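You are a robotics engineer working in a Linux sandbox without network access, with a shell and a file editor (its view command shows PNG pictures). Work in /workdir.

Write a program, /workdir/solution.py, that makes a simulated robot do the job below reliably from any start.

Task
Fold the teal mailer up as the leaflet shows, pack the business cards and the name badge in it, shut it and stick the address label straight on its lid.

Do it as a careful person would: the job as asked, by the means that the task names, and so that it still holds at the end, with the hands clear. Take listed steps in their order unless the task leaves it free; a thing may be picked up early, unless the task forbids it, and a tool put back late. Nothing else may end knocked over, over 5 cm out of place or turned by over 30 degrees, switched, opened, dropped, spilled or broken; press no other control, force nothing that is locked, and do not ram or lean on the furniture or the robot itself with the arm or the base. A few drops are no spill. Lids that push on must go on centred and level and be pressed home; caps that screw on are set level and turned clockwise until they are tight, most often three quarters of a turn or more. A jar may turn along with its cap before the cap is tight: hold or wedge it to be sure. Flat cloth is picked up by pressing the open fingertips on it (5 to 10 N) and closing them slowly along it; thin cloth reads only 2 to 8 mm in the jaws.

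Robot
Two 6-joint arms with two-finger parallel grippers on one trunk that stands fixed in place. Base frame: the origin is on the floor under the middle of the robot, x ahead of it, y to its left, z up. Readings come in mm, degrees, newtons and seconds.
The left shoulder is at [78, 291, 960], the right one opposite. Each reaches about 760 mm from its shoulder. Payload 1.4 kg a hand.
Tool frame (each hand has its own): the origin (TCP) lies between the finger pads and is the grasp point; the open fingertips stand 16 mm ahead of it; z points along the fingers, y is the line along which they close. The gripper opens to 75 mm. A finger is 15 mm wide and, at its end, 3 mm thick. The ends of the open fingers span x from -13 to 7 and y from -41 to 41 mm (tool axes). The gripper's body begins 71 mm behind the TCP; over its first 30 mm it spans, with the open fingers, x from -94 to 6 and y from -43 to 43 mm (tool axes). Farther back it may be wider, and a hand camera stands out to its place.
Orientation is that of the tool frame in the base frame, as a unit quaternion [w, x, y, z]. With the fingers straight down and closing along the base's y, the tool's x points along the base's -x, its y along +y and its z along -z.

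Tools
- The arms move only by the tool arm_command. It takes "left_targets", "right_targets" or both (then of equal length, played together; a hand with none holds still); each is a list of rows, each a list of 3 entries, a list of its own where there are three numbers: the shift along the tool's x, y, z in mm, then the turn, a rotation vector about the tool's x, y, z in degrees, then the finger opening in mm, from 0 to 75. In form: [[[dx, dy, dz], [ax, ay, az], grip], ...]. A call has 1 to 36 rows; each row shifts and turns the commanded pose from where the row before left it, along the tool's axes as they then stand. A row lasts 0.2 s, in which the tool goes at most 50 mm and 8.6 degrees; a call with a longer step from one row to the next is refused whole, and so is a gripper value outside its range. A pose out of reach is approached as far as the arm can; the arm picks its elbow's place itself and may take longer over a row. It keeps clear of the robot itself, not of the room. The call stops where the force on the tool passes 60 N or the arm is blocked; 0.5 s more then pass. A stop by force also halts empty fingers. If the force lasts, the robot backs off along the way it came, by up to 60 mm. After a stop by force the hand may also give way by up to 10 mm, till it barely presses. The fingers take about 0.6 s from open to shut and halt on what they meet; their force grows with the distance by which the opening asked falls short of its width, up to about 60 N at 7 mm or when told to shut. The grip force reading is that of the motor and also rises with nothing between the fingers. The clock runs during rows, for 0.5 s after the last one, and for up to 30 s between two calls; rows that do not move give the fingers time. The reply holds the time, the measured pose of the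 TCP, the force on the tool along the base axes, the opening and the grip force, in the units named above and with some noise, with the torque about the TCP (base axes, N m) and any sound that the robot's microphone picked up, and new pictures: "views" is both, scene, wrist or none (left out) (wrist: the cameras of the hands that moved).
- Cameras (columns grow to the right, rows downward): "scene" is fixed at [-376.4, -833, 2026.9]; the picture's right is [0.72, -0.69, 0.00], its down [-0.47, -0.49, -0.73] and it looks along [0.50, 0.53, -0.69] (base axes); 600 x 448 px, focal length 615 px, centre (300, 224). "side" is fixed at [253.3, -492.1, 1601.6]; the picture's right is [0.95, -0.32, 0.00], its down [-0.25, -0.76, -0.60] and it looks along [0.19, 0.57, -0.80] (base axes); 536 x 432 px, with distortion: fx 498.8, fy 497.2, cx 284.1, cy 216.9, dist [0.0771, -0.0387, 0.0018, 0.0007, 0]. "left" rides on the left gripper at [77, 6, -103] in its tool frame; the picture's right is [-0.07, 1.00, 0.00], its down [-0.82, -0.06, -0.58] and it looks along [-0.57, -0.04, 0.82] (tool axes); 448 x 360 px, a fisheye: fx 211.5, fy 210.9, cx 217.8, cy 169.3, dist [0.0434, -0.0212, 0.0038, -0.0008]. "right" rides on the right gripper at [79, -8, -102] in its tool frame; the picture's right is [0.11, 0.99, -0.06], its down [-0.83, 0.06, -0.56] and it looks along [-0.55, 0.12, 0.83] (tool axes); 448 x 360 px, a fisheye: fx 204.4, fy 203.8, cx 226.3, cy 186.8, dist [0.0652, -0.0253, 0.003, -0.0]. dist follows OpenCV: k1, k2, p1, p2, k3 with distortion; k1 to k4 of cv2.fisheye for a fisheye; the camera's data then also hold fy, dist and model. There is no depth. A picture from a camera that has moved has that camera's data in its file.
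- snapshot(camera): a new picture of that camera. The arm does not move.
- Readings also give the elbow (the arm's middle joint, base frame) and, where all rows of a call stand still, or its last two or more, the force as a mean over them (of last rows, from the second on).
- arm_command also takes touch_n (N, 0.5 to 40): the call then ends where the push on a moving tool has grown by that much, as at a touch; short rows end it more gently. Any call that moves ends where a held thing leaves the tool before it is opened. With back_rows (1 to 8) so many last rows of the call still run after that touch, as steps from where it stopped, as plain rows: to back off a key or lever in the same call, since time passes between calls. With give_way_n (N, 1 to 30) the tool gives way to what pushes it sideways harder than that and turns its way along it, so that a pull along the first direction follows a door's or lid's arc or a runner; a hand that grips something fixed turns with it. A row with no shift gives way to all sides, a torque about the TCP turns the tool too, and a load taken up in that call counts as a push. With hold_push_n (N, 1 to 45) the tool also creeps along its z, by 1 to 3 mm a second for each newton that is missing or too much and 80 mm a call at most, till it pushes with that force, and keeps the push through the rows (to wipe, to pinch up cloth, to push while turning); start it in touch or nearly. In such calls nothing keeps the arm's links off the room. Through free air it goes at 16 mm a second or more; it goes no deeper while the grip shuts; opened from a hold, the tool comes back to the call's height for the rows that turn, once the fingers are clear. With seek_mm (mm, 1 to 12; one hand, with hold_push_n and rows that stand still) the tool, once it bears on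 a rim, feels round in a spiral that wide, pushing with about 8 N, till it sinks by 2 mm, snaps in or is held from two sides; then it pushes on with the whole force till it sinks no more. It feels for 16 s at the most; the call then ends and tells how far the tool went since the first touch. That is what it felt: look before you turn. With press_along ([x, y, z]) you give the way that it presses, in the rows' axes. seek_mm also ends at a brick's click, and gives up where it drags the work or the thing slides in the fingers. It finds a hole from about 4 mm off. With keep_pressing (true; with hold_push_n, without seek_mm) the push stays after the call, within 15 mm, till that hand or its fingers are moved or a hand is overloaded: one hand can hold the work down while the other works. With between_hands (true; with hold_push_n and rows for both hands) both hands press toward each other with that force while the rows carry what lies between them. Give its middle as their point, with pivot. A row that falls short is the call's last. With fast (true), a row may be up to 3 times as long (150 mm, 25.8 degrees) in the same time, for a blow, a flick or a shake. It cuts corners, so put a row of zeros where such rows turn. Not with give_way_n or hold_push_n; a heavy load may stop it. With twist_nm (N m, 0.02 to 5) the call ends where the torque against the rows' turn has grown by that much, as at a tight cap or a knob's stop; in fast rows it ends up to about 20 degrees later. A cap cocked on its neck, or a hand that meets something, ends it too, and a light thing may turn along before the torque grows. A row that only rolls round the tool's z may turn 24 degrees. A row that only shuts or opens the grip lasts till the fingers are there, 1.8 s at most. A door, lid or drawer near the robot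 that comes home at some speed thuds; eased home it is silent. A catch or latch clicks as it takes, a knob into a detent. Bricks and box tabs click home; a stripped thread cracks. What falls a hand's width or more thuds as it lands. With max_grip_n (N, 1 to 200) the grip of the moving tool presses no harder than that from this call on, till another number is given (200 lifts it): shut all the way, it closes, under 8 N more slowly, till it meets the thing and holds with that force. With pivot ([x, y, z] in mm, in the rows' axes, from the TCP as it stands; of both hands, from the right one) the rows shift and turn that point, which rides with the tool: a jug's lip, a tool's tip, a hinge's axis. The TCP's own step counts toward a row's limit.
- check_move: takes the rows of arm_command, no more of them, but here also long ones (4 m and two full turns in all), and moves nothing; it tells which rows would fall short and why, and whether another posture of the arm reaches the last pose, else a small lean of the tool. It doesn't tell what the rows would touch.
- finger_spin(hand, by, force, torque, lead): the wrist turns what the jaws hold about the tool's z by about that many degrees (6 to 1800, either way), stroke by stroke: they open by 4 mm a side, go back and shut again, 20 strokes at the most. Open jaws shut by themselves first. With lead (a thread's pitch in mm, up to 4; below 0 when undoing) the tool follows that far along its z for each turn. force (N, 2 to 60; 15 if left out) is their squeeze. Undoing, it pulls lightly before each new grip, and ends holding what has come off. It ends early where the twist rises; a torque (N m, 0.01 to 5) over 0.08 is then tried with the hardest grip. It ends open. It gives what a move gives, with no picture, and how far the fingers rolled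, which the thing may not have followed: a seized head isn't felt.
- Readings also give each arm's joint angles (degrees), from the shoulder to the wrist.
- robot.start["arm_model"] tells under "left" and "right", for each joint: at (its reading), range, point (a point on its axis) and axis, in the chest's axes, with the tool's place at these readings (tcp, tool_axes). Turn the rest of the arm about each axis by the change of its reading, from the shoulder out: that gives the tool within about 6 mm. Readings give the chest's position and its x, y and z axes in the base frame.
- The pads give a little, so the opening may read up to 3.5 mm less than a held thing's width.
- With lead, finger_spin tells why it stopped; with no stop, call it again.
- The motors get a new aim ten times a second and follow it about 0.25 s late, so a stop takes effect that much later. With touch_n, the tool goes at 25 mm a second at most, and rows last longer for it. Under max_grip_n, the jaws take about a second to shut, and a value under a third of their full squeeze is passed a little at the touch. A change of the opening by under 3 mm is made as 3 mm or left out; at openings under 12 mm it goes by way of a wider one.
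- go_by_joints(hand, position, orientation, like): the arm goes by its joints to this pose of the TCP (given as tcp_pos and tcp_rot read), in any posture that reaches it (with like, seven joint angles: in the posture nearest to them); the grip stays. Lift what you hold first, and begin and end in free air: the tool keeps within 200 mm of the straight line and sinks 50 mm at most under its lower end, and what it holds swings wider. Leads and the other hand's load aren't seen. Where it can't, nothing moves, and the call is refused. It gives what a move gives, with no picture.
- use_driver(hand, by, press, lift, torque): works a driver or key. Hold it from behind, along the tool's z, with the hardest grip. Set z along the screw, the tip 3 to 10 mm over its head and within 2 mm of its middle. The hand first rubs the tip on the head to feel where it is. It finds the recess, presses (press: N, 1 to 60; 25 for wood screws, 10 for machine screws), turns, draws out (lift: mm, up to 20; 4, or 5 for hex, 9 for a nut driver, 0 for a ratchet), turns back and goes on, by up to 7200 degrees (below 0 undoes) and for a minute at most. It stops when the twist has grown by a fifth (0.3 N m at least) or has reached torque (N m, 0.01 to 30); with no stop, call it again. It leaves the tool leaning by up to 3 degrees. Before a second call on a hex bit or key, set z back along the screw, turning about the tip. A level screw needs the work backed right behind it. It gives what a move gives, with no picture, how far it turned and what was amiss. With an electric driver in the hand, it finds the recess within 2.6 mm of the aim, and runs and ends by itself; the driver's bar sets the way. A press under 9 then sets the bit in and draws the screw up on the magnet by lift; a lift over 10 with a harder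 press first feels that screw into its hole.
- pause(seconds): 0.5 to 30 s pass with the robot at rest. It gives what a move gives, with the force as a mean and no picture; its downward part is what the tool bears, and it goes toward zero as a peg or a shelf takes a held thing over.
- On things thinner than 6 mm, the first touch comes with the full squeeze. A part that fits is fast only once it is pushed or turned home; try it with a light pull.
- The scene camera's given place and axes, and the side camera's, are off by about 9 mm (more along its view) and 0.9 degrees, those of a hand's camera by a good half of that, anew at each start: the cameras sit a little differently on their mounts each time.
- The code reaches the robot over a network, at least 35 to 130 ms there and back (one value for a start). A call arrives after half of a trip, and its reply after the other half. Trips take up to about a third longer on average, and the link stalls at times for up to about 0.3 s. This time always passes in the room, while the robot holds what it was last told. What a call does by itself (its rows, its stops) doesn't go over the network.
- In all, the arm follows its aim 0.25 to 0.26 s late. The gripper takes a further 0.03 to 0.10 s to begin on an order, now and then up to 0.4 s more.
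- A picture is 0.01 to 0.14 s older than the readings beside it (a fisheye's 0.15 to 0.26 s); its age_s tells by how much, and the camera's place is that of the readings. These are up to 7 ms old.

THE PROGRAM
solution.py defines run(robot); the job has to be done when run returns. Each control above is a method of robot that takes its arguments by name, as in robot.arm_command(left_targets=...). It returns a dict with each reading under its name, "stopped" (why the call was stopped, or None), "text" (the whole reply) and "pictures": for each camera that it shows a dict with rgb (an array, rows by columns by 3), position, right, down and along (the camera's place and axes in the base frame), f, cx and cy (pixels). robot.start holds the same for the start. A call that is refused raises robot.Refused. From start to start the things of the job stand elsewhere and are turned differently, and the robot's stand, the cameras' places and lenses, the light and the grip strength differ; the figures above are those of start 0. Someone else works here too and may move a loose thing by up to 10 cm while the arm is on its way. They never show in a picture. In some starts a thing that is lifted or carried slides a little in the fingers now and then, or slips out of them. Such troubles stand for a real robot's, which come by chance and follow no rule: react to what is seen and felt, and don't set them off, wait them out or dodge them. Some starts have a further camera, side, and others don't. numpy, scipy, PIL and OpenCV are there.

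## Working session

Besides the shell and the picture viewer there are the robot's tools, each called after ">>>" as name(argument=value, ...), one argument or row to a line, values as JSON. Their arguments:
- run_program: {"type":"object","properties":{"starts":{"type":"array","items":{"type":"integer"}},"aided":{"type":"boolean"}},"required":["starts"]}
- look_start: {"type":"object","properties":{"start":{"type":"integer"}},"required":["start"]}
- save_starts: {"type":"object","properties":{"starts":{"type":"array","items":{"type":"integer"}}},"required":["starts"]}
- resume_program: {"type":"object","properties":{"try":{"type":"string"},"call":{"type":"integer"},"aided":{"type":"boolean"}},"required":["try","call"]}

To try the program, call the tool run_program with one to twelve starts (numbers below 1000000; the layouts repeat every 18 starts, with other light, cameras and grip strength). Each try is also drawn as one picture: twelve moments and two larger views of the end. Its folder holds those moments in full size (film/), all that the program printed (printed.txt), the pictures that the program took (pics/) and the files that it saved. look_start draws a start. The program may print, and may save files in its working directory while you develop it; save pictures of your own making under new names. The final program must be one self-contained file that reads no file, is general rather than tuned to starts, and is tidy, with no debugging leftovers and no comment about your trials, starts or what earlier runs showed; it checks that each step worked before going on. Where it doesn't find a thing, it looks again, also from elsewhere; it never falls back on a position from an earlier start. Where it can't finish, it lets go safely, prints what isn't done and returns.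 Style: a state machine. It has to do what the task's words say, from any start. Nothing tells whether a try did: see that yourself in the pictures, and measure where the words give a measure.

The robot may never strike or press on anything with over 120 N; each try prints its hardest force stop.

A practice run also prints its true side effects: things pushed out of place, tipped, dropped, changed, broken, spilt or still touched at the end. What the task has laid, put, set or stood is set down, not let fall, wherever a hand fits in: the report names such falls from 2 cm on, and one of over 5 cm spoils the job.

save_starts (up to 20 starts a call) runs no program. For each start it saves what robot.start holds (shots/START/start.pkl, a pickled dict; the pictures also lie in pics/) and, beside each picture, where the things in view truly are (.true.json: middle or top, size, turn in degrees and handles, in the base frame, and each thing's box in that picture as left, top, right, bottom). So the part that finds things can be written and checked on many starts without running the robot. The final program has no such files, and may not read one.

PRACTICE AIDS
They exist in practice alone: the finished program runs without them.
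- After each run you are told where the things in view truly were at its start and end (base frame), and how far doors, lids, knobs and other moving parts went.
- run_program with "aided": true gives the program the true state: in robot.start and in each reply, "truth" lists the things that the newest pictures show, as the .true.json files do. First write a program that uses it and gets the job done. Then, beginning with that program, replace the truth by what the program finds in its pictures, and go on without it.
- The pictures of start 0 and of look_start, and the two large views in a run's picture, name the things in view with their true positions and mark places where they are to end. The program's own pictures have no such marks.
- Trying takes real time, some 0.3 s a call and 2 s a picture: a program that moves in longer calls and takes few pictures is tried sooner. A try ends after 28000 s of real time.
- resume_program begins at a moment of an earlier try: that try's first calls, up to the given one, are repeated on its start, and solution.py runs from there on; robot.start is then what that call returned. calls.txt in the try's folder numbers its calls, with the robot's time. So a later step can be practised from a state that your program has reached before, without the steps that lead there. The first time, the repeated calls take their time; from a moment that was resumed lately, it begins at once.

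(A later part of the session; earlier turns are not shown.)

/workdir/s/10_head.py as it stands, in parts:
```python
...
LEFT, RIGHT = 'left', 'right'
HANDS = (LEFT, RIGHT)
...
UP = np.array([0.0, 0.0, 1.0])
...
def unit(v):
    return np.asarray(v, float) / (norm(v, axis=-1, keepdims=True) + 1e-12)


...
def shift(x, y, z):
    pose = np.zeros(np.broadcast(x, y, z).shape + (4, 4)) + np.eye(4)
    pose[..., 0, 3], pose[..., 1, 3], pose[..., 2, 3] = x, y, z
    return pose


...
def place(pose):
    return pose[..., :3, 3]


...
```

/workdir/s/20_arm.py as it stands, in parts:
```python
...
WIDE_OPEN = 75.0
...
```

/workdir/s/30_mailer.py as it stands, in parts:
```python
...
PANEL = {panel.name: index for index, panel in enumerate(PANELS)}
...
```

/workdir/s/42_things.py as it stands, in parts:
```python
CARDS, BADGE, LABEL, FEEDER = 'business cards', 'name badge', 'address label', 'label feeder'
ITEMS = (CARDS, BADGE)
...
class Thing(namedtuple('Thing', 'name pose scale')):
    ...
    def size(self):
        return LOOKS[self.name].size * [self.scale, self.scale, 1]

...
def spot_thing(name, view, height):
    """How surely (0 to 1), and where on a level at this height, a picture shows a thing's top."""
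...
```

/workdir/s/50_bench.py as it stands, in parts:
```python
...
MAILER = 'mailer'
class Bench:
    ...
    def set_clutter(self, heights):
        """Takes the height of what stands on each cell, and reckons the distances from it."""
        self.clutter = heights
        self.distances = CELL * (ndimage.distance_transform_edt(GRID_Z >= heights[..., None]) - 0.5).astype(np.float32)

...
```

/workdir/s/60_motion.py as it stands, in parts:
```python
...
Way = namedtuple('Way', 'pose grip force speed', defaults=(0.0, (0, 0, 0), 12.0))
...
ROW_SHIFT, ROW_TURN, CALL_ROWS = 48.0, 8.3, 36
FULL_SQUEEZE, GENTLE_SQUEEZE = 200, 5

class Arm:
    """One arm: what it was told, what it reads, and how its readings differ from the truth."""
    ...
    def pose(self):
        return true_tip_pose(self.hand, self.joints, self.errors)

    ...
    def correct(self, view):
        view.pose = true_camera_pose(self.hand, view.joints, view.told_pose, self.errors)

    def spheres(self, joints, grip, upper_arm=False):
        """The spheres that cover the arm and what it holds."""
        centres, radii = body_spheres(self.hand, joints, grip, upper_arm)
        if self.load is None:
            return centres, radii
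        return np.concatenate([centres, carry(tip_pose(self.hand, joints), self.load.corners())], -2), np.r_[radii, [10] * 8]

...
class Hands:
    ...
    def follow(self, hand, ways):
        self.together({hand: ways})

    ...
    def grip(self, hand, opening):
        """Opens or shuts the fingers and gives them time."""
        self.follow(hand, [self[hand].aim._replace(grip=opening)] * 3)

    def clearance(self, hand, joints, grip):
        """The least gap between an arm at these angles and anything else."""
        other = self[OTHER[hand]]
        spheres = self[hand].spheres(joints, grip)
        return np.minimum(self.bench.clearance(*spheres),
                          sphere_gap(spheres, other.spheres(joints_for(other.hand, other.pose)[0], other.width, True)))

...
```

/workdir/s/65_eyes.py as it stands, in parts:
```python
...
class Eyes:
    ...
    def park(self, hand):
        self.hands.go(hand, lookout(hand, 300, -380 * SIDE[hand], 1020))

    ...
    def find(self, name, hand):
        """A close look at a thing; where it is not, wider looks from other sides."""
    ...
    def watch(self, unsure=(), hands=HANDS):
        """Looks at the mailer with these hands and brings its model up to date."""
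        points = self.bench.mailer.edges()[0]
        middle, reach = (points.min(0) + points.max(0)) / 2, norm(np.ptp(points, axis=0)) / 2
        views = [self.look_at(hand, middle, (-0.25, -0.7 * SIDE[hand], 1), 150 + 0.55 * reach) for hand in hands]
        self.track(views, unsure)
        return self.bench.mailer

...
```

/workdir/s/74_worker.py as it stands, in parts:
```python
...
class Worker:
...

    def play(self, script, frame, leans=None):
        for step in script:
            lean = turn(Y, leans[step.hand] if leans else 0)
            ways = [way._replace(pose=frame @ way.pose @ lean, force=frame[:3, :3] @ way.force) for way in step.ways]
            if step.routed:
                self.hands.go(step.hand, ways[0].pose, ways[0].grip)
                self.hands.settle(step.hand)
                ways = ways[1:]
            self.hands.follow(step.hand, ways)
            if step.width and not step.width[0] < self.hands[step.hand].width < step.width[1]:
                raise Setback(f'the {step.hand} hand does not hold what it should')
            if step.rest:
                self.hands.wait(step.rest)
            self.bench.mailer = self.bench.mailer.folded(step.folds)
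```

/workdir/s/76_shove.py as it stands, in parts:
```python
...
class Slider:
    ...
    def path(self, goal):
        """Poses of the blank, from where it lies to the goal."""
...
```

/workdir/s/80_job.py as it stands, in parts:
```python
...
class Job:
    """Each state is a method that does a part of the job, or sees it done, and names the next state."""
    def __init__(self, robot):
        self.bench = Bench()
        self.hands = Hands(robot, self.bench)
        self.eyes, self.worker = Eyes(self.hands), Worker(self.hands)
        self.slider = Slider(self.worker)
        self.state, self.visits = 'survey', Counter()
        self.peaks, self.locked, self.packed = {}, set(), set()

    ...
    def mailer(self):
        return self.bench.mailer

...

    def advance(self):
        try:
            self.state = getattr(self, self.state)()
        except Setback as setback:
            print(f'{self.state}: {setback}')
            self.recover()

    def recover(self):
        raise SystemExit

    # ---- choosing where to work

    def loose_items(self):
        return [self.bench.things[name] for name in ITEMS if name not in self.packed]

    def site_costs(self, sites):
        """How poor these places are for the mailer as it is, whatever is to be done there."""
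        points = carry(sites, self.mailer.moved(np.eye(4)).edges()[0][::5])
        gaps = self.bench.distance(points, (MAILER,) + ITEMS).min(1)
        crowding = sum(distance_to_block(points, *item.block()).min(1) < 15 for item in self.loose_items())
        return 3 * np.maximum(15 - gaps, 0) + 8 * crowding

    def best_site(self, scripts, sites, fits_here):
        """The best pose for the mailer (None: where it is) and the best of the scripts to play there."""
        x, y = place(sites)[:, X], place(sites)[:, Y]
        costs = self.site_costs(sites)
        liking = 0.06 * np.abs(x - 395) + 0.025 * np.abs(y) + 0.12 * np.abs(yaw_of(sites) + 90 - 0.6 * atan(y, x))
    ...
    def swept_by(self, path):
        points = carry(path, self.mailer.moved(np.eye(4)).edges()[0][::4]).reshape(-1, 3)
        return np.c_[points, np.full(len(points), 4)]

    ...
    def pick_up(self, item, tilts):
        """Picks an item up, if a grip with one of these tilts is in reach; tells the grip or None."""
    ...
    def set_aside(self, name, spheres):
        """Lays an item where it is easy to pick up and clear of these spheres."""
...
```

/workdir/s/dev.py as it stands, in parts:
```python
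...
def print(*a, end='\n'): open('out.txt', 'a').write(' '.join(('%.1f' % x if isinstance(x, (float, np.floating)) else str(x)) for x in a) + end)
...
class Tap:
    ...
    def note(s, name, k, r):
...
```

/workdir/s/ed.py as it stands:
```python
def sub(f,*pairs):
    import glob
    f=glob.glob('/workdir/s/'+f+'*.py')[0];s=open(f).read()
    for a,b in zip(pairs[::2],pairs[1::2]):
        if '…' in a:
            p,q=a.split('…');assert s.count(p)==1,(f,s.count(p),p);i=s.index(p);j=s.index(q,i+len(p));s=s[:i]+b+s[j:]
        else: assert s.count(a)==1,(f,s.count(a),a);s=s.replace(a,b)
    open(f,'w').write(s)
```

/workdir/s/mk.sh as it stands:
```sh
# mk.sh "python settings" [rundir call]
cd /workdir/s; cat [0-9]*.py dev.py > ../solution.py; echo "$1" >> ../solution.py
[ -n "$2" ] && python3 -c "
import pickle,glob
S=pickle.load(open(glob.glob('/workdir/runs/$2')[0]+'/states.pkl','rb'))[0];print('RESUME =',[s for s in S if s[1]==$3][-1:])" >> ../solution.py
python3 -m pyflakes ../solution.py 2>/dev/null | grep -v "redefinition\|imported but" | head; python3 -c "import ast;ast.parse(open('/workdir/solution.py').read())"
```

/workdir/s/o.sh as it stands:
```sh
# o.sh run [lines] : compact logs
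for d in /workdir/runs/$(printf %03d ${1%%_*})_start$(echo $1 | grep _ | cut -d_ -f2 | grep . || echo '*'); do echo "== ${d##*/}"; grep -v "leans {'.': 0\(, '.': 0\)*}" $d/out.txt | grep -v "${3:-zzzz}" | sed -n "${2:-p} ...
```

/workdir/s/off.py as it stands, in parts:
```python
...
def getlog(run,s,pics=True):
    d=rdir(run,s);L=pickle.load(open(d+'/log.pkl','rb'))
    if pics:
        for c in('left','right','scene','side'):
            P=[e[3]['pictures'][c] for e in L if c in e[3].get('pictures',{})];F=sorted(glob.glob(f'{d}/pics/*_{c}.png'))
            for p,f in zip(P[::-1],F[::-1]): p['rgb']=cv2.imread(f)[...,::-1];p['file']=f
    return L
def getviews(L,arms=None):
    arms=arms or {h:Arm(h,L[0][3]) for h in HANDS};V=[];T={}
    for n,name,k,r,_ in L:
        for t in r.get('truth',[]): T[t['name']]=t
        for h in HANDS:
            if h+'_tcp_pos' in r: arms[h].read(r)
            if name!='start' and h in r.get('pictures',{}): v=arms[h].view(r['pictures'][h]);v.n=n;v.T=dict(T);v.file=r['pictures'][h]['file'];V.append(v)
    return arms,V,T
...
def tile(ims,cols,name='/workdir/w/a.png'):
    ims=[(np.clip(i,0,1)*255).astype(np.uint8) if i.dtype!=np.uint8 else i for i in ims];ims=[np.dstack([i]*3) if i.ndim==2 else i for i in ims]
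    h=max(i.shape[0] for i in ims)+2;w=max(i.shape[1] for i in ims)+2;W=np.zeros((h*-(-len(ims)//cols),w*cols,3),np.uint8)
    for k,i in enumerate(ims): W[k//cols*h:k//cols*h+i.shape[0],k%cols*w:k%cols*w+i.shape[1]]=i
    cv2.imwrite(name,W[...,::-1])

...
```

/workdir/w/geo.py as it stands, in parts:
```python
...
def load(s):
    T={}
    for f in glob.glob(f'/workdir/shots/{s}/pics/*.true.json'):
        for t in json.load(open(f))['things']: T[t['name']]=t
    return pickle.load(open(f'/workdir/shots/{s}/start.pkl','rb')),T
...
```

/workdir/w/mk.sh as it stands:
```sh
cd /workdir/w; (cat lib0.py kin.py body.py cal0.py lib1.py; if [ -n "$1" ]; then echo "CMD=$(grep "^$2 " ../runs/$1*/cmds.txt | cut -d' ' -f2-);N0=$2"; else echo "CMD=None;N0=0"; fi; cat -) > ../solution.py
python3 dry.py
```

View /workdir/w/a.png

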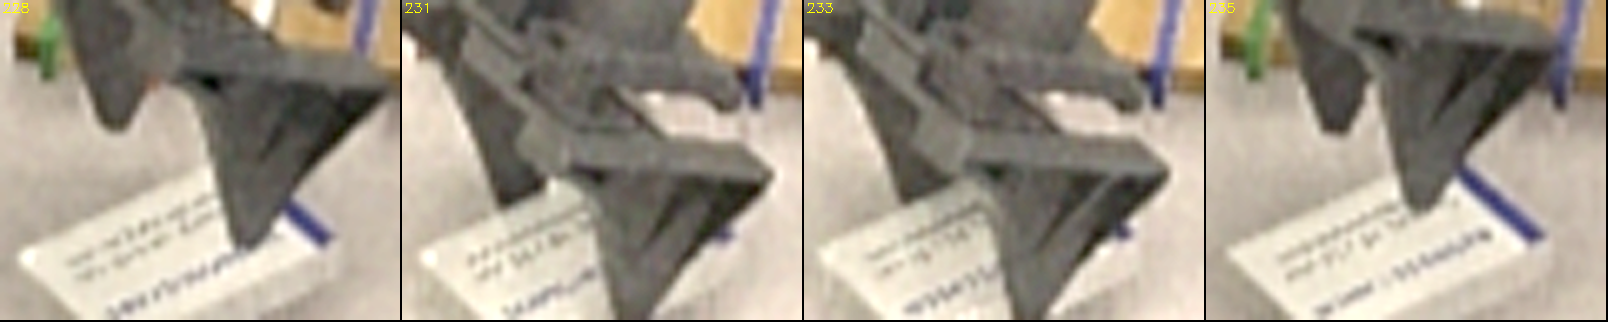

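```bash
cd /workdir/s; python3 - <<'E'
import pickle,glob
for d in sorted(glob.glob('/workdir/runs/0[34]*_start12')):
    try: L=pickle.load(open(d+'/log.pkl','rb'))
    except: continue
    o=[]
    for e in L:
        r=[x for x in e if isinstance(x,dict) and 'right_gripper_width' in x] if not isinstance(e,dict) else [e]
        if r and r[0].get('right_gripper_width',0)>25 and r[0]['right_gripper_force']>2: o.append((r[0]['right_gripper_width'],r[0]['right_gripper_force']))
        if r and r[0].get('left_gripper_width',9)<3 and r[0]['left_gripper_force']>20: o.append(('l',r[0]['left_gripper_width'],r[0]['left_gripper_force']))
    if o: print(d[-11:],o[:9])
import sys;sys.path.append('../w');from geo import load
T=load(12)[1];print([(n,t['size']) for n,t in T.items() if n in('name badge','business cards')])
from off import *
print([(e[3]['left_gripper_width'],e[3]['left_gripper_force']) for e in getlog(49,4,False) if 'left_gripper_width' in e[3]][:14])
E
```

```text
030_start12 [('l', 1.6, 54.2), ('l', 1.6, 53.7), ('l', 1.6, 53.5), ('l', 1.6, 54.7), ('l', 1.6, 53.8), ('l', 1.6, 53.9), (26.5, 7.1), ('l', 1.6, 54.0), ('l', 1.6, 54.3)]
031_start12 [('l', 0.0, 41.9), ('l', 0.0, 42.0), ('l', 0.0, 41.2), ('l', 0.0, 42.0), ('l', 0.0, 41.0), ('l', 0.0, 41.7), ('l', 0.0, 41.3), ('l', 0.0, 41.5)]
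032_start12 [('l', 0.0, 41.5), ('l', 0.0, 41.7), ('l', 0.0, 41.7), ('l', 0.0, 41.1), ('l', 0.0, 41.4), ('l', 0.0, 41.2), ('l', 0.0, 41.3), ('l', 0.0, 41.5)]
033_start12 [('l', 0.0, 41.5), ('l', 0.0, 41.6), ('l', 0.0, 42.3), ('l', 0.0, 41.0), ('l', 0.0, 41.5), ('l', 0.0, 41.3), ('l', 0.0, 41.5)]
034_start12 [('l', 0.0, 41.4), ('l', 0.0, 41.6), ('l', 0.0, 41.7), ('l', 0.0, 42.1), ('l', 0.0, 41.1), ('l', 0.0, 41.7), ('l', 0.0, 42.0), ('l', 0.0, 41.4), ('l', 0.0, 41.6)]
035_start12 [('l', 0.0, 42.3), ('l', 0.0, 41.7), ('l', 0.0, 42.1), ('l', 0.0, 41.0), ('l', 0.0, 41.5), ('l', 0.0, 41.6), ('l', 0.0, 41.7), ('l', 0.0, 41.8)]
036_start12 [('l', 0.0, 41.3), ('l', 0.0, 41.3), ('l', 0.0, 41.7), ('l', 1.2, 53.6), ('l', 1.2, 54.1), ('l', 1.3, 53.5), ('l', 1.3, 53.8), ('l', 1.2, 54.3), ('l', 1.2, 54.0)]
037_start12 [('l', 0.0, 41.4), ('l', 0.0, 41.7), ('l', 0.0, 41.7), ('l', 0.0, 41.2), (33.8, 25.8), ('l', 0.0, 41.2), (33.8, 26.4), ('l', 0.0, 41.9), (33.8, 26.7)]
038_start12 [('l', 0.0, 41.8), ('l', 0.0, 41.7), (58.0, 32.0), ('l', 0.0, 41.4), (58.0, 31.6), ('l', 0.0, 41.9), (58.0, 32.3), ('l', 0.0, 41.3), ('l', 0.0, 41.5)]
039_start12 [('l', 0.0, 41.1), ('l', 0.0, 40.6), ('l', 0.0, 41.2), ('l', 0.0, 40.6), ('l', 0.0, 40.5), (42.4, 2.8), ('l', 0.0, 40.8), (42.6, 4.1), ('l', 0.0, 41.1)]
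040_start12 [('l', 0.0, 41.6), ('l', 0.0, 41.3), ('l', 0.0, 41.7), ('l', 0.0, 41.9), ('l', 0.0, 41.3), ('l', 0.0, 41.7), ('l', 0.0, 41.4), ('l', 1.4, 46.2), ('l', 1.4, 46.7)]
042_start12 [('l', 0.2, 50.9), ('l', 0.2, 50.3), ('l', 0.2, 50.3), ('l', 0.2, 50.6), ('l', 0.2, 51.0)]
043_start12 [('l', 0.2, 50.2), ('l', 0.2, 50.6), ('l', 0.2, 50.0), ('l', 0.2, 50.2), ('l', 0.2, 50.6), ('l', 0.2, 50.2)]
[('business cards', [94.0, 58.0, 18.0]), ('name badge', [70.0, 35.0, 16.0])]
[(74.8, 0.1), (63.7, 0.0), (43.2, 0.5), (20.7, 5.0), (13.3, 6.5), (7.4, 5.9), (9.4, 5.8), (4.4, 5.2), (1.6, 58.8), (1.6, 58.1), (1.6, 57.5), (1.6, 58.4), (1.6, 58.3), (1.6, 58.0)]
```

```bash
cd /workdir/s; grep -l crack ../runs/0[34]*/out.txt; cat > x.txt <<'E'
def _test(s):
    s.eyes.park(LEFT)
    for name in (CARDS, BADGE):
        s.set_aside(name, s.swept_by(s.mailer.pose[None]))
    for name in (CARDS, BADGE):
        it = s.eyes.find(name, RIGHT); a = s.hands[RIGHT]
        hold = s.pick_up(it, (20,30))
        s.hands.follow(RIGHT,[Way(shift(0,0,-38)@a.aim.pose)])
        for f in (12,16,20,24,28,32,36,42,50,60,10,8,7,6,5,4,3):
            a.squeeze = f; s.hands.grip(RIGHT, 0); print(f, a.width, TAP.log[-1][3]['right_gripper_force'], end=' | ')
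        a.load=None; a.squeeze=200; s.hands.grip(RIGHT, 75); s.hands.follow(RIGHT,[Way(shift(0,0,60)@a.aim.pose,75)])
    return 'done'
Job.lay_out_blank = _test
E
sed -i 's/GENTLE_SQUEEZE = 200, 5/GENTLE_SQUEEZE = 200, 12/' 60_motion.py; sh mk.sh "USE_TRUTH=True;VERBOSE=1;PATCH='Arm.squeeze=200'
$(cat x.txt)" 046_start9 144
```

```text
../runs/046_start4/out.txt
```

>>> resume_program(
  try="046_start9",
  call=144,
  aided=true,
)

```text
start 9: the program ran to its end; ended at 373 s after 104 calls; force stops 0; side effects: none; picture: runs/050_start9/film.png
truly, at the start (base frame, mm): teal mailer middle [445.0, 104.0, 743.0], turned -92.0 degrees; business cards middle [576.0, -151.0, 751.0], turned 20.0 degrees; teal mailer inside top [449.0, 104.0, 744.0], turned -92.0 degrees; name badge middle [704.0, -105.0, 750.0], turned -92.0 degrees; address label middle [589.0, 427.0, 818.0], turned -109.0 degrees; teal mailer front wall middle [361.0, 108.0, 743.0], turned to 0.0 degrees (shut 90.0, open 0.0); teal mailer left front ear middle [367.0, 230.0, 743.0], turned to -0.0 degrees (shut 90.0, open 0.0); teal mailer left outer wall middle [450.0, 234.0, 743.0], turned to 0.0 degrees (shut 90.0, open 0.0); teal mailer right front ear middle [358.0, -15.0, 743.0], turned to -0.0 degrees (shut 90.0, open 0.0); teal mailer left wall top middle [451.0, 266.0, 743.0], turned to 0.0 degrees (shut 90.0, open 0.0); teal mailer left inner wall middle [452.0, 296.0, 743.0], turned to 0.0 degrees (shut 90.0, open 0.0); name slat middle [558.0, -371.0, 758.0], turned -78.0 degrees; teal mailer right outer wall middle [440.0, -25.0, 743.0], turned to 0.0 degrees (shut 90.0, open 0.0); teal mailer back wall middle [529.0, 101.0, 743.0], turned to -0.0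 degrees (shut 90.0, open 0.0); teal mailer left back ear middle [532.0, 224.0, 743.0], turned to 0.0 degrees (shut 90.0, open 0.0); teal mailer right wall top middle [439.0, -57.0, 743.0], turned to 0.0 degrees (shut 90.0, open 0.0)
truly, at the end (base frame, mm): teal mailer middle [445.0, 104.0, 743.0], turned -92.0 degrees; business cards middle [480.0, -210.0, 751.0], turned 11.0 degrees; teal mailer inside top [449.0, 104.0, 744.0], turned -92.0 degrees; name badge middle [564.0, -571.0, 750.0], turned 151.0 degrees; address label middle [589.0, 427.0, 818.0], turned -109.0 degrees; name slat middle [558.0, -371.0, 758.0], turned -78.0 degrees; name slat middle [593.0, -363.0, 758.0], turned -78.0 degrees; sign base middle [771.0, -604.0, 754.0], turned -78.0 degrees; name slat middle [628.0, -355.0, 758.0], turned -78.0 degrees; slat holder middle [645.0, -352.0, 749.0], turned -78.0 degrees; name slat middle [663.0, -348.0, 758.0], turned -78.0 degrees; grooved post middle [648.0, -811.0, 835.0], turned -78.0 degrees; post holder middle [682.0, -804.0, 757.0], turned -78.0 degrees; name slat middle [697.0, -340.0, 758.0], turned -78.0 degrees; name slat middle [732.0, -333.0, 758.0], turned -78.0 degrees; teal mailer left front ear middle [367.0, 230.0, 743.0], turned to -0.0 degrees (shut 90.0, open 0.0)
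truly, parts that move: teal mailer front wall turns from 90 (shut) to 0 (open) degrees: 0 at the start, 0 to 0 on the way, 0 at the end; teal mailer left front ear turns from 90 (shut) to 0 (open) degrees: -0 at the start, -0 to -0 on the way, -0 at the end; teal mailer left outer wall turns from 90 (shut) to 0 (open) degrees: 0 at the start, 0 to 0 on the way, 0 at the end; teal mailer right front ear turns from 90 (shut) to 0 (open) degrees: -0 at the start, -0 to -0 on the way, -0 at the end; teal mailer left wall top turns from 90 (shut) to 0 (open) degrees: 0 at the start, 0 to 0 on the way, 0 at the end; teal mailer left inner wall turns from 90 (shut) to 0 (open) degrees: 0 at the start, 0 to 0 on the way, 0 at the end; teal mailer right outer wall turns from 90 (shut) to 0 (open) degrees: 0 at the start, 0 to 0 on the way, 0 at the end; teal mailer back wall turns from 90 (shut) to 0 (open) degrees: -0 at the start, -0 to -0 on the way, -0 at the end
```

```bash
cd /workdir/s; sh o.sh 50; grep "|" ../runs/050*/out.txt | cut -c150-500
```

```text
== 050_start9
#144 t220 lay_out_blank
 easiest 1 0.0 0
 .152 r e-2,0,3 w75.1 M0,0/0/0 
 .155 r e0,0,-2 w57.1 M0,0/0/0 
 ~#156 business cards [ 572 -152 792] 20 1
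 .157 r e4,0,-5 w51.7 M0,0/0/0 
 aside business cards [ 485 -215 761] -1.9 53.4
 ~#158 business cards [ 483 -211 803] 11 1
 .161 r e-1,0,0 w51.7 M0,0/0/0 
 ~#162 business cards [ 485 -212 751] 11 0
 .163 r e0,1,0 w68.7 M0,0/0/0 
 easiest 9 466.1 4
 easiest 16 4.0 4.0
 .170 r e1,1,0 w0.0 M0,0/0/0 
 ~#171 name badge [ 610 -129 750] -96 0
 .172 r e0,-1,0 w0.0 M0,0/0/0 
 easiest 8 19.6 4
 .178 r e2,-3,3 w59.2 M0,0/0/0 
 .181 r e1,0,-2 w41.1 M0,0/0/0 
 ~#182 name badge [ 601 -132 786] -97 2
 .183 r e-3,6,-10 w36.0 M0,0/0/0 
 aside name badge [ 560 -575 759] -0.1 54.4
 ~#184 name badge [ 565 -566 798] 152 1
 ~#186 name badge [ 566 -569 801] 151 0
 .187 r e1,0,0 w36.0 M0,0/0/0 
 ~#188 name badge [ 568 -571 750] 151 0
 .189 r e-1,-1,-2 w53.0 M0,0/0/0 
 easiest 1 0.0 0
 .193 r e-1,-1,0 w75.1 M0,0/0/0 
 .196 r e-1,0,-2 w57.1 M0,0/0/0 
 ~#197 business cards [ 482 -209 794] 11 1
 .198 r e3,0,-3 w51.7 M0,0/0/0 
 ~#199 business cards [ 481 -209 756] 11 0
12 51.7 15.9 | 16 51.7 15.8 | 20 51.7 16.0 | 24 51.7 21.6 | 28 51.3 26.4 | 32 51.3 31.6 | 36 51.3 31.4 | 42 51.3 32.0 | 50 51.3 52.5 | 60 51.3 52.7 | 10 51.7 13.1 | 8 51.
 .223 r e0,1,0 w58.8 M0,0/0/0 
 .226 r e1,0,0 w44.2 M0,0/0/0 
 ~#227 name badge [ 565 -571 791] 151 1
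 .228 r e-1,0,-3 w36.0 M0,0/0/0 
 ~#229 name badge [ 564 -572 754] 151 1
12 36.0 14.7 | 16 36.0 14.2 | 20 36.0 15.8 | 24 36.0 21.1 | 28 35.7 25.7 | 32 35.4 31.5 | 36 35.4 31.3 | 42 35.4 31.5 | 50 35.0 50.9 | 60 35.0 50.7 | 10 36.0 13.1 | 8 36.
 10 51.7 13.1 | 8 51.7 5.7 | 7 51.7 6.2 | 6 51.7 6.2 | 5 51.7 6.5 | 4 51.7 6.0 | 3 51.7 6.3 |     easiest 2 1.0 1
 10 36.0 13.1 | 8 36.4 7.2 | 7 36.4 7.0 | 6 36.4 6.7 | 5 36.4 7.1 | 4 36.4 7.0 | 3 36.4 7.3 | #248 t373 real 96 cpu 5
```

```bash
cd /workdir/s; tail -2 ../runs/049_start4/calls.txt; sh mk.sh "USE_TRUTH=True;VERBOSE=('lift_lid','fold_back','fold_front','fold_ears','fold_sides');STOP='pack';LIMIT=13;PATCH='Arm.squeeze=200'" 049_start4 221
```

```text
234 396.5 s arm_command
235 396.5 s snapshot
```

>>> resume_program(
  try="049_start4",
  call=221,
  aided=true,
)

```text
start 4: the program ran to its end; ended at 398 s after 12 calls; force stops 0; side effects: post badge broken; picture: runs/051_start4/film.png
truly, at the start (base frame, mm): teal mailer middle [520.0, 123.0, 744.0], turned 138.0 degrees; business cards middle [620.0, -277.0, 753.0], turned 52.0 degrees; teal mailer inside top [518.0, 120.0, 745.0], turned 138.0 degrees; name badge middle [436.0, -241.0, 751.0], turned -79.0 degrees; address label middle [640.0, 306.0, 818.0], turned -50.0 degrees; teal mailer right back ear middle [374.0, 143.0, 744.0], turned to 0.0 degrees (shut 90.0, open 0.0); teal mailer right lid wing middle [323.0, 73.0, 744.0], turned to 0.0 degrees (shut 90.0, open 0.0); teal mailer right inner wall middle [377.0, 251.0, 744.0], turned to 0.0 degrees (shut 90.0, open 0.0); teal mailer right wall top middle [400.0, 230.0, 744.0], turned to 0.0 degrees (shut 90.0, open 0.0); teal mailer right outer wall middle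 [423.0, 210.0, 744.0], turned to 0.0 degrees (shut 90.0, open 0.0); teal mailer lid middle [409.0, -1.0, 744.0], turned to -0.0 degrees (shut 90.0, open 0.0); teal mailer back wall middle [464.0, 60.0, 744.0], turned to -0.0 degrees (shut 90.0, open 0.0); teal mailer tuck flap middle [356.0, -61.0, 744.0], turned to -0.0 degrees (shut 90.0, open 0.0); teal mailer right front ear middle [483.0, 266.0, 744.0], turned to -0.0 degrees (shut 90.0, open 0.0); name slat middle [517.0, -468.0, 760.0], turned -83.0 degrees; teal mailer front wall middle [576.0, 186.0, 744.0], turned to 0.0 degrees (shut 90.0, open 0.0)
truly, at the end (base frame, mm): teal mailer middle [433.0, -5.0, 744.0], turned -91.0 degrees; business cards middle [619.0, -279.0, 753.0], turned 52.0 degrees; teal mailer inside top [437.0, -5.0, 745.0], turned -91.0 degrees; name badge middle [470.0, -300.0, 751.0], turned 0.0 degrees; address label middle [640.0, 306.0, 818.0], turned -50.0 degrees; teal mailer right lid wing middle [599.0, -122.0, 744.0], turned to 0.4 degrees (shut 90.0, open 0.0); name slat middle [631.0, -453.0, 760.0], turned -83.0 degrees; name slat middle [668.0, -449.0, 760.0], turned -83.0 degrees; slat holder middle [612.0, -456.0, 750.0], turned -83.0 degrees; name slat middle [593.0, -458.0, 760.0], turned -83.0 degrees; name slat middle [706.0, -444.0, 760.0], turned -83.0 degrees; name slat middle [555.0, -463.0, 760.0], turned -83.0 degrees; teal mailer right back ear middle [513.0, -129.0, 745.0], turned to 0.9 degrees (shut 90.0, open 0.0); name slat middle [517.0, -468.0, 760.0], turned -83.0 degrees; teal mailer right inner wall middle [430.0, -197.0, 745.0], turned to -0.0 degrees (shut 90.0, open 0.0); teal mailer right wall top middle [430.0, -166.0, 745.0], turned to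 -0.0 degrees (shut 90.0, open 0.0)
truly, parts that move: teal mailer right back ear turns from 90 (shut) to 0 (open) degrees: 0 at the start, 0 to 1 on the way, 0.9 at the end; teal mailer right lid wing turns from 90 (shut) to 0 (open) degrees: 0 at the start, 0 to 0.4 on the way, 0.4 at the end; teal mailer right inner wall turns from 90 (shut) to 0 (open) degrees: 0 at the start, 0 to 0 on the way, -0 at the end; teal mailer right wall top turns from 90 (shut) to 0 (open) degrees: 0 at the start, 0 to 0 on the way, -0 at the end; teal mailer right outer wall turns from 90 (shut) to 0 (open) degrees: 0 at the start, 0 to 0.6 on the way, 0.6 at the end; teal mailer lid turns from 90 (shut) to 0 (open) degrees: -0 at the start, -0 to -0 on the way, -0 at the end; teal mailer back wall turns from 90 (shut) to 0 (open) degrees: -0 at the start, -0 to 2 on the way, -0 at the end; teal mailer tuck flap turns from 90 (shut) to 0 (open) degrees: -0 at the start, -0 to -0 on the way, 0 at the end
```

```bash
cd /workdir/s; sh o.sh 51 1,95p
```

```text
== 051_start4
#221 t374 lift_lid
 site 0 [436.2 -9.7 745.9] -91.5 0.0 [0 2]
 easiest 3 1.0 1
 .228 r e-1,-1,-1 w74.3 M0,0/0/0 
 .231 r e-1,0,-1 w67.4 M0,0/0/0 
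 !#232 stopped: stopped in row 10 (right hand): the held thing left the tool; the commanded pose is now the measured stopped in row 10 (right hand): the held thing lef
 .233 r e0,0,0 w29.0 M0,0/0/0 
lift_lid: the right hand does not hold what it should
#233 t398 real 14 cpu 1
```

```bash
cd /workdir/s; cat >> off.py <<'E'
def runviews(run,s):
    L=getlog(run,s)
    if not all(h in L[0][3].get('pictures',{}) and 'rgb' in L[0][3]['pictures'][h] for h in HANDS): L[0][3]['pictures']={h:next(e[3]['pictures'][h] for e in L[1:] if h in e[3].get('pictures',{})) for h in HANDS}
    arms,V,T=getviews(L)
    for h in HANDS: arms[h].errors=L[-1][4][h][4]
    for v in V: arms[v.hand].correct(v)
    return L,arms,V
E
python3 - <<'E'
from off import *
L,arms,V=runviews(51,4)
for v in V:
    if v.hand==RIGHT:
        for z in (758,763,768,773):
            sc,t=spot_thing(CARDS,v,z);print(v.n,z,round(sc,2),place(t.pose),t.size)
print(arms[RIGHT].errors)
tile([v.colour/1.2 for v in V],3)
E
```

```text
Traceback (most recent call last):
  File "<stdin>", line 2, in <module>
  File "/workdir/s/off.py", line 42, in runviews
    if not all(h in L[0][3].get('pictures',{}) and 'rgb' in L[0][3]['pictures'][h] for h in HANDS): L[0][3]['pictures']={h:next(e[3]['pictures'][h] for e in L[1:] if h in e[3].get('pictures',{})) for h in HANDS}
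                                                                                                                           ~~~~^^^^^^^^^^^^^^^^^^^^^^^^^^^^^^^^^^^^^^^^^^^^^^^^^^^^^^^^^^^^^^^^^^^^
StopIteration
```

View /workdir/w/a.png

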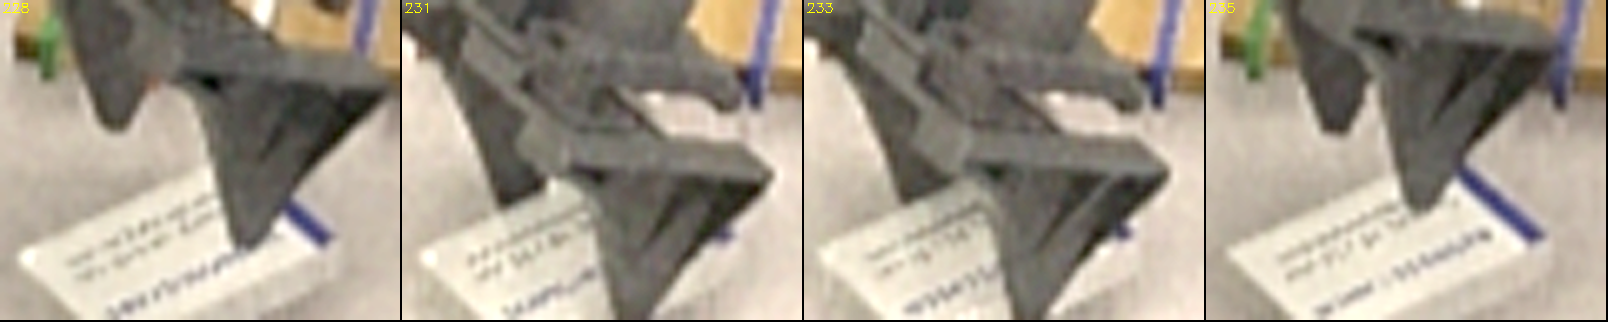

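```bash
cd /workdir/s; python3 - <<'E'
from ed import sub
sub('off',"    if not all(h in L[0][3]…    for v in V: arms[v.hand].correct(v)\n    return L","""    F=sorted(glob.glob(f'/workdir/runs/*_start{s}/pics/000_left.png'));F=[f for f in F if os.path.exists(f.replace('left','right'))][0]
    arms={h:Arm(h,dict(L[0][3],pictures={h:{'rgb':cv2.imread(F.replace('left',h))[...,::-1]}})) for h in HANDS}
    arms,V,T=getviews(L,arms)
    for h in HANDS: arms[h].errors=L[-1][4][h][4]
""")
E
python3 - <<'E'
from off import *
L,arms,V=runviews(51,4)
for v in V:
    if v.hand==RIGHT:
        for z in (758,763,768,773):
            sc,t=spot_thing(CARDS,v,z);print(v.n,z,round(sc,2),place(t.pose),t.size)
print(arms[RIGHT].errors)
tile([v.colour/1.2 for v in V],3)
E
```

```text
224 758 0.96 [ 624.38 -284.76  758.26] [100.2   62.35  18.  ]
224 763 0.99 [ 622.88 -284.61  763.2 ] [97.83 60.87 18.  ]
224 768 0.98 [ 621.44 -284.46  768.14] [95.44 59.39 18.  ]
224 773 0.95 [ 619.93 -284.31  773.08] [93.   57.87 18.  ]
229 758 0.41 [ 626.56 -273.67  758.65] [101.66  63.26  18.  ]
229 763 0.17 [ 623.53 -285.    762.82] [85.75 53.35 18.  ]
229 768 0.42 [ 619.41 -284.35  768.15] [92.54 57.58 18.  ]
229 773 0.39 [ 615.78 -289.74  772.87] [87.78 54.62 18.  ]
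[-0.16 -0.18  0.09  0.06  0.38 -3.37  1.11  1.07 -2.15 -0.24 -1.33  0.06  0.02  0.32  0.29  0.13  0.05 -1.53 -2.04  1.14  0.21  0.09 -0.17]
```

View /workdir/w/a.png

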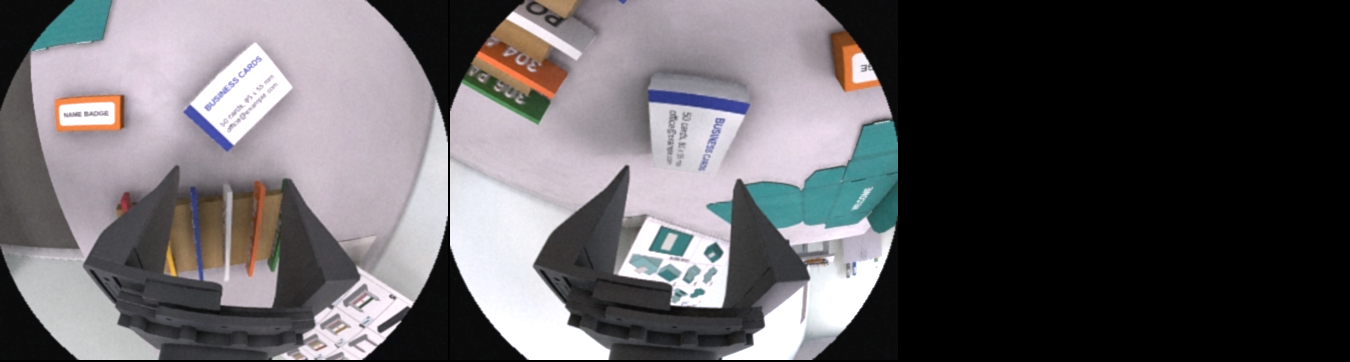

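```bash
cd /workdir/s; python3 - <<'E'
from ed import sub
sub('74',"    def play(self, script",'''    def withdraw(self, hand):
        """Lets go of the mailer, if the hand is at it, and draws the fingers out the way they point."""
        arm = self.hands[hand]
        arm.squeeze = FULL_SQUEEZE
        if self.bench.clearance(*arm.spheres(arm.joints, arm.width)) > 20:
            return
        here, opening = arm.pose, min(arm.width + 22, WIDE_OPEN) if arm.width > arm.aim.grip + 0.3 else arm.width
        poses = shift(*(60 * unit(UP * np.c_[[0.3, 0.8, 2, 6]] - here[:3, 2])).T) @ here
        strains = self.strains(hand, poses, opening, (MAILER,) + ITEMS)
        self.hands.follow(hand, [Way(here, arm.aim.grip)] + [Way(here, opening)] * 3 + [Way(poses[strains.argmin()], opening)])

    def play(self, script''')
sub('80',"    def advance(self):…    # ---- choosing",'''    def advance(self):
        try:
            if self.shaken:
                self.recover()
            self.state = getattr(self, self.state)()
        except Setback as setback:
            print(f'{self.state}: {setback}')
            self.shaken = True

    def recover(self):
        """Frees the hands after a setback and looks at the mailer anew."""
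        self.free_hands()
        if self.mailer:
            self.eyes.watch(PANEL)
        self.shaken = False

    def free_hands(self):
        right = self.hands[RIGHT]
        if right.load and abs(right.width - right.load.size[Y]) > 6:
            self.eyes.note(right.load._replace(pose=shift(*place(right.pose)[:2], self.bench.height + right.load.size[Z])))
            right.load = None
        for hand in sorted(HANDS, key=lambda hand: -place(self.hands[hand].pose)[Z]):
            if self.hands[hand].load is None:
                self.worker.withdraw(hand)

''',"self.state, self.visits = 'survey', Counter()","self.state, self.visits, self.shaken = 'survey', Counter(), False")
E
sh mk.sh "USE_TRUTH=True;VERBOSE=('lift_lid','fold_back','fold_front','fold_ears','fold_sides');STOP='pack';LIMIT=13;PATCH='Job.shaken=False'" 049_start4 221
```

```text
(no output)
```

>>> resume_program(
  try="049_start4",
  call=221,
  aided=true,
)

```text
start 4: the program ran to its end; ended at 374 s after 0 calls; force stops 0; side effects: post badge broken; picture: runs/052_start4/film.png
truly, at the start (base frame, mm): teal mailer middle [520.0, 123.0, 744.0], turned 138.0 degrees; business cards middle [620.0, -277.0, 753.0], turned 52.0 degrees; teal mailer inside top [518.0, 120.0, 745.0], turned 138.0 degrees; name badge middle [436.0, -241.0, 751.0], turned -79.0 degrees; address label middle [640.0, 306.0, 818.0], turned -50.0 degrees; teal mailer right back ear middle [374.0, 143.0, 744.0], turned to 0.0 degrees (shut 90.0, open 0.0); teal mailer right lid wing middle [323.0, 73.0, 744.0], turned to 0.0 degrees (shut 90.0, open 0.0); teal mailer right inner wall middle [377.0, 251.0, 744.0], turned to 0.0 degrees (shut 90.0, open 0.0); teal mailer right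 wall top middle [400.0, 230.0, 744.0], turned to 0.0 degrees (shut 90.0, open 0.0); teal mailer right outer wall middle [423.0, 210.0, 744.0], turned to 0.0 degrees (shut 90.0, open 0.0); teal mailer lid middle [409.0, -1.0, 744.0], turned to -0.0 degrees (shut 90.0, open 0.0); teal mailer back wall middle [464.0, 60.0, 744.0], turned to -0.0 degrees (shut 90.0, open 0.0); teal mailer tuck flap middle [356.0, -61.0, 744.0], turned to -0.0 degrees (shut 90.0, open 0.0); teal mailer right front ear middle [483.0, 266.0, 744.0], turned to -0.0 degrees (shut 90.0, open 0.0); name slat middle [517.0, -468.0, 760.0], turned -83.0 degrees; teal mailer front wall middle [576.0, 186.0, 744.0], turned to 0.0 degrees (shut 90.0, open 0.0)
truly, at the end (base frame, mm): teal mailer middle [433.0, -5.0, 744.0], turned -91.0 degrees; business cards middle [620.0, -277.0, 753.0], turned 52.0 degrees; teal mailer inside top [437.0, -5.0, 745.0], turned -91.0 degrees; name badge middle [470.0, -300.0, 751.0], turned 0.0 degrees; address label middle [640.0, 306.0, 818.0], turned -50.0 degrees; teal mailer left back ear middle [518.0, 116.0, 744.0], turned to 0.0 degrees (shut 90.0, open 0.0); teal mailer left lid wing middle [604.0, 106.0, 744.0], turned to 0.0 degrees (shut 90.0, open 0.0); teal mailer right back ear middle [513.0, -129.0, 745.0], turned to 0.9 degrees (shut 90.0, open 0.0); teal mailer left outer wall middle [436.0, 125.0, 744.0], turned to -0.0 degrees (shut 90.0, open 0.0); teal mailer left wall top middle [436.0, 157.0, 744.0], turned to 0.0 degrees (shut 90.0, open 0.0); teal mailer right lid wing middle [599.0, -122.0, 744.0], turned to 0.4 degrees (shut 90.0, open 0.0); teal mailer left inner wall middle [437.0, 187.0, 744.0], turned to -0.0 degrees (shut 90.0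, open 0.0); teal mailer right outer wall middle [431.0, -135.0, 745.0], turned to 0.6 degrees (shut 90.0, open 0.0); teal mailer right wall top middle [430.0, -166.0, 745.0], turned to -0.0 degrees (shut 90.0, open 0.0); teal mailer back wall middle [517.0, -6.0, 744.0], turned to -0.0 degrees (shut 90.0, open 0.0); teal mailer left front ear middle [369.0, 119.0, 769.0], turned to -0.0 degrees (shut 90.0, open 0.0)
truly, parts that move: teal mailer right back ear turns from 90 (shut) to 0 (open) degrees: 0 at the start, 0 to 0.9 on the way, 0.9 at the end; teal mailer right lid wing turns from 90 (shut) to 0 (open) degrees: 0 at the start, 0 to 0.4 on the way, 0.4 at the end; teal mailer right inner wall turns from 90 (shut) to 0 (open) degrees: 0 at the start, 0 to 0 on the way, 0 at the end; teal mailer right wall top turns from 90 (shut) to 0 (open) degrees: 0 at the start, 0 to 0 on the way, -0 at the end; teal mailer right outer wall turns from 90 (shut) to 0 (open) degrees: 0 at the start, 0 to 0.6 on the way, 0.6 at the end; teal mailer lid turns from 90 (shut) to 0 (open) degrees: -0 at the start, -0 to -0 on the way, -0 at the end; teal mailer back wall turns from 90 (shut) to 0 (open) degrees: -0 at the start, -0 to -0 on the way, -0 at the end; teal mailer tuck flap turns from 90 (shut) to 0 (open) degrees: -0 at the start, -0 to -0 on the way, -0 at the end
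```

```bash
cd /workdir/s; sh o.sh 52 9,100p
```

```text
== 052_start4
 ~~~~~~~~~~~~^^
 File "solution.py", line 2072, in <lambda>
 def deco(f): old = getattr(cls, name); setattr(cls, name, lambda s, *a, **k: f(old, s, *a, **k))
 ~^^^^^^^^^^^^^^^^^
 File "solution.py", line 2078, in _
 old(s)
 ~~~^^^
 File "solution.py", line 1703, in advance
 self.state = getattr(self, self.state)()
 ~~~~~~~~~~~~~~~~~~~~~~~~~^^
 File "solution.py", line 1899, in lift_lid
 self.work_on_mailer([lift_lid_script(hand, self.mailer) for hand in (RIGHT, LEFT)])
 ~~~~~~~~~~~~~~~~~~~^^^^^^^^^^^^^^^^^^^^^^^^^^^^^^^^^^^^^^^^^^^^^^^^^^^^^^^^^^^^^^^^
 File "solution.py", line 1760, in work_on_mailer
 return self.perform(scripts[choice], later)
 ~~~~~~~~~~~~^^^^^^^^^^^^^^^^^^^^^^^^
 File "solution.py", line 1767, in perform
 self.make_room(np.vstack(list(sweeps.values()) + ([] if path is None else [self.swept_by(path)])))
 ~~~~~~~~~~~~~~^^^^^^^^^^^^^^^^^^^^^^^^^^^^^^^^^^^^^^^^^^^^^^^^^^^^^^^^^^^^^^^^^^^^^^^^^^^^^^^^^^^^
 File "solution.py", line 1792, in make_room
 self.set_aside(item.name, spheres)
 ~~~~~~~~~~~~~~^^^^^^^^^^^^^^^^^^^^
 File "solution.py", line 1838, in set_aside
 self.eyes.park(LEFT)
 ~~~~~~~~~~~~~~^^^^^^
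 File "solution.py", line 1032, in park
 self.hands.go(hand, lookout(hand, 300, -380 * SIDE[hand], 1020))
 ~~~~~~~~~~~~~^^^^^^^^^^^^^^^^^^^^^^^^^^^^^^^^^^^^^^^^^^^^^^^^^^^
 File "solution.py", line 1009, in go
 self.follow(hand, [Way(step, grip, speed=ROW_SHIFT) for step in list(poses[marks]) + [pose]])
 ~~~~~~~~~~~^^^^^^^^^^^^^^^^^^^^^^^^^^^^^^^^^^^^^^^^^^^^^^^^^^^^^^^^^^^^^^^^^^^^^^^^^^^^^^^^^^
 File "solution.py", line 935, in follow
 self.together({hand: ways})
 ~~~~~~~~~~~~~^^^^^^^^^^^^^^
 File "solution.py", line 931, in together
 done = self.play({hand: ways[:CALL_ROWS] for hand, ways in steps.items()})
 File "solution.py", line 915, in play
 reply = self.take(self.robot.arm_command(max_grip_n=min(self[hand].squeeze for hand in rows),
 ~~~^^^^^^^^^^^^^^^^^^^^^^^^^^^^^^^^^^^^^
 File "solution.py", line 915, in <genexpr>
 reply = self.take(self.robot.arm_command(max_grip_n=min(self[hand].squeeze for hand in rows),
 ^^^^^^^^^^^^^^^^^^
AttributeError: 'Arm' object has no attribute 'squeeze'

#221 t374 real 0 cpu 1
```

```bash
cd /workdir/s; python3 - <<'E'
from ed import sub
sub('dev',"j.bench.set_clutter(j.bench.clutter); return j","""j.bench.set_clutter(j.bench.clutter)
    f = Job(type('R', (), {'start': dict(TAP.start, pictures={h: {'rgb': np.random.rand(30, 30, 3)} for h in HANDS})}))
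    for get in (lambda j: j, lambda j: j.bench, lambda j: j.hands, lambda j: j.eyes, lambda j: j.worker, lambda j: j.hands[LEFT], lambda j: j.hands[RIGHT]):
        for k, v in vars(get(f)).items(): vars(get(j)).setdefault(k, v)
    return j""","print(traceback.format_exc())","print('\\n'.join(l for l in traceback.format_exc(-3).split('\\n') if '^^' not in l and '~~' not in l))")
E
sh mk.sh "USE_TRUTH=True;VERBOSE=('lift_lid','fold_back','fold_front','fold_ears','fold_sides');STOP='pack';LIMIT=13" 049_start4 221
```

```text
(no output)
```

>>> resume_program(
  try="049_start4",
  call=221,
  aided=true,
)

```text
start 4: the program ran to its end; ended at 993 s after 393 calls; force stops 0; side effects: post badge broken; picture: runs/053_start4/film.png
truly, at the start (base frame, mm): teal mailer middle [520.0, 123.0, 744.0], turned 138.0 degrees; business cards middle [620.0, -277.0, 753.0], turned 52.0 degrees; teal mailer inside top [518.0, 120.0, 745.0], turned 138.0 degrees; name badge middle [436.0, -241.0, 751.0], turned -79.0 degrees; address label middle [640.0, 306.0, 818.0], turned -50.0 degrees; teal mailer right back ear middle [374.0, 143.0, 744.0], turned to 0.0 degrees (shut 90.0, open 0.0); teal mailer right lid wing middle [323.0, 73.0, 744.0], turned to 0.0 degrees (shut 90.0, open 0.0); teal mailer right inner wall middle [377.0, 251.0, 744.0], turned to 0.0 degrees (shut 90.0, open 0.0); teal mailer right wall top middle [400.0, 230.0, 744.0], turned to 0.0 degrees (shut 90.0, open 0.0); teal mailer right outer wall middle [423.0, 210.0, 744.0], turned to 0.0 degrees (shut 90.0, open 0.0); teal mailer lid middle [409.0, -1.0, 744.0], turned to -0.0 degrees (shut 90.0, open 0.0); teal mailer back wall middle [464.0, 60.0, 744.0], turned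 to -0.0 degrees (shut 90.0, open 0.0); teal mailer tuck flap middle [356.0, -61.0, 744.0], turned to -0.0 degrees (shut 90.0, open 0.0); teal mailer right front ear middle [483.0, 266.0, 744.0], turned to -0.0 degrees (shut 90.0, open 0.0); name slat middle [517.0, -468.0, 760.0], turned -83.0 degrees; teal mailer front wall middle [576.0, 186.0, 744.0], turned to 0.0 degrees (shut 90.0, open 0.0)
truly, at the end (base frame, mm): teal mailer middle [412.0, 72.0, 744.0], turned -87.0 degrees; business cards middle [586.0, -298.0, 753.0], turned 0.0 degrees; teal mailer inside top [416.0, 72.0, 745.0], turned -87.0 degrees; name badge middle [470.0, -300.0, 751.0], turned 0.0 degrees; address label middle [640.0, 306.0, 818.0], turned -50.0 degrees; teal mailer right back ear middle [501.0, -43.0, 755.0], turned to 26.5 degrees (shut 90.0, open 0.0); teal mailer right inner wall middle [423.0, -120.0, 745.0], turned to 0.2 degrees (shut 90.0, open 0.0); teal mailer right wall top middle [421.0, -89.0, 744.0], turned to 0.1 degrees (shut 90.0, open 0.0); teal mailer right outer wall middle [419.0, -58.0, 744.0], turned to 0.1 degrees (shut 90.0, open 0.0); teal mailer right lid wing middle [587.0, -33.0, 745.0], turned to 0.8 degrees (shut 90.0, open 0.0); teal mailer right front ear middle [355.0, -54.0, 770.0], turned to -0.1 degrees (shut 90.0, open 0.0); teal mailer back wall middle [496.0, 77.0, 744.0], turned to -0.0 degrees (shut 90.0, open 0.0); teal mailer front wall middle [348.0, 69.0, 771.0], turned to 70.9 degrees (shut 90.0, open 0.0); teal mailer left back ear middle [488.0, 199.0, 745.0], turned to 1.3 degrees (shut 90.0, open 0.0); teal mailer lid middle [579.0, 81.0, 744.0], turned to 0.0 degrees (shut 90.0, open 0.0); teal mailer left outer wall middle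 [405.0, 202.0, 744.0], turned to 0.6 degrees (shut 90.0, open 0.0)
truly, parts that move: teal mailer right back ear turns from 90 (shut) to 0 (open) degrees: 0 at the start, 0 to 53.2 on the way, 26.5 at the end; teal mailer right lid wing turns from 90 (shut) to 0 (open) degrees: 0 at the start, 0 to 11.6 on the way, 0.8 at the end; teal mailer right inner wall turns from 90 (shut) to 0 (open) degrees: 0 at the start, 0 to 0.3 on the way, 0.2 at the end; teal mailer right wall top turns from 90 (shut) to 0 (open) degrees: 0 at the start, 0 to 0.2 on the way, 0.1 at the end; teal mailer right outer wall turns from 90 (shut) to 0 (open) degrees: 0 at the start, 0 to 0.6 on the way, 0.1 at the end; teal mailer lid turns from 90 (shut) to 0 (open) degrees: -0 at the start, -1.7 to 1 on the way, 0 at the end; teal mailer back wall turns from 90 (shut) to 0 (open) degrees: -0 at the start, -0.2 to 1.2 on the way, -0 at the end; teal mailer tuck flap turns from 90 (shut) to 0 (open) degrees: -0 at the start, -0.1 to 0.4 on the way, -0 at the end
```

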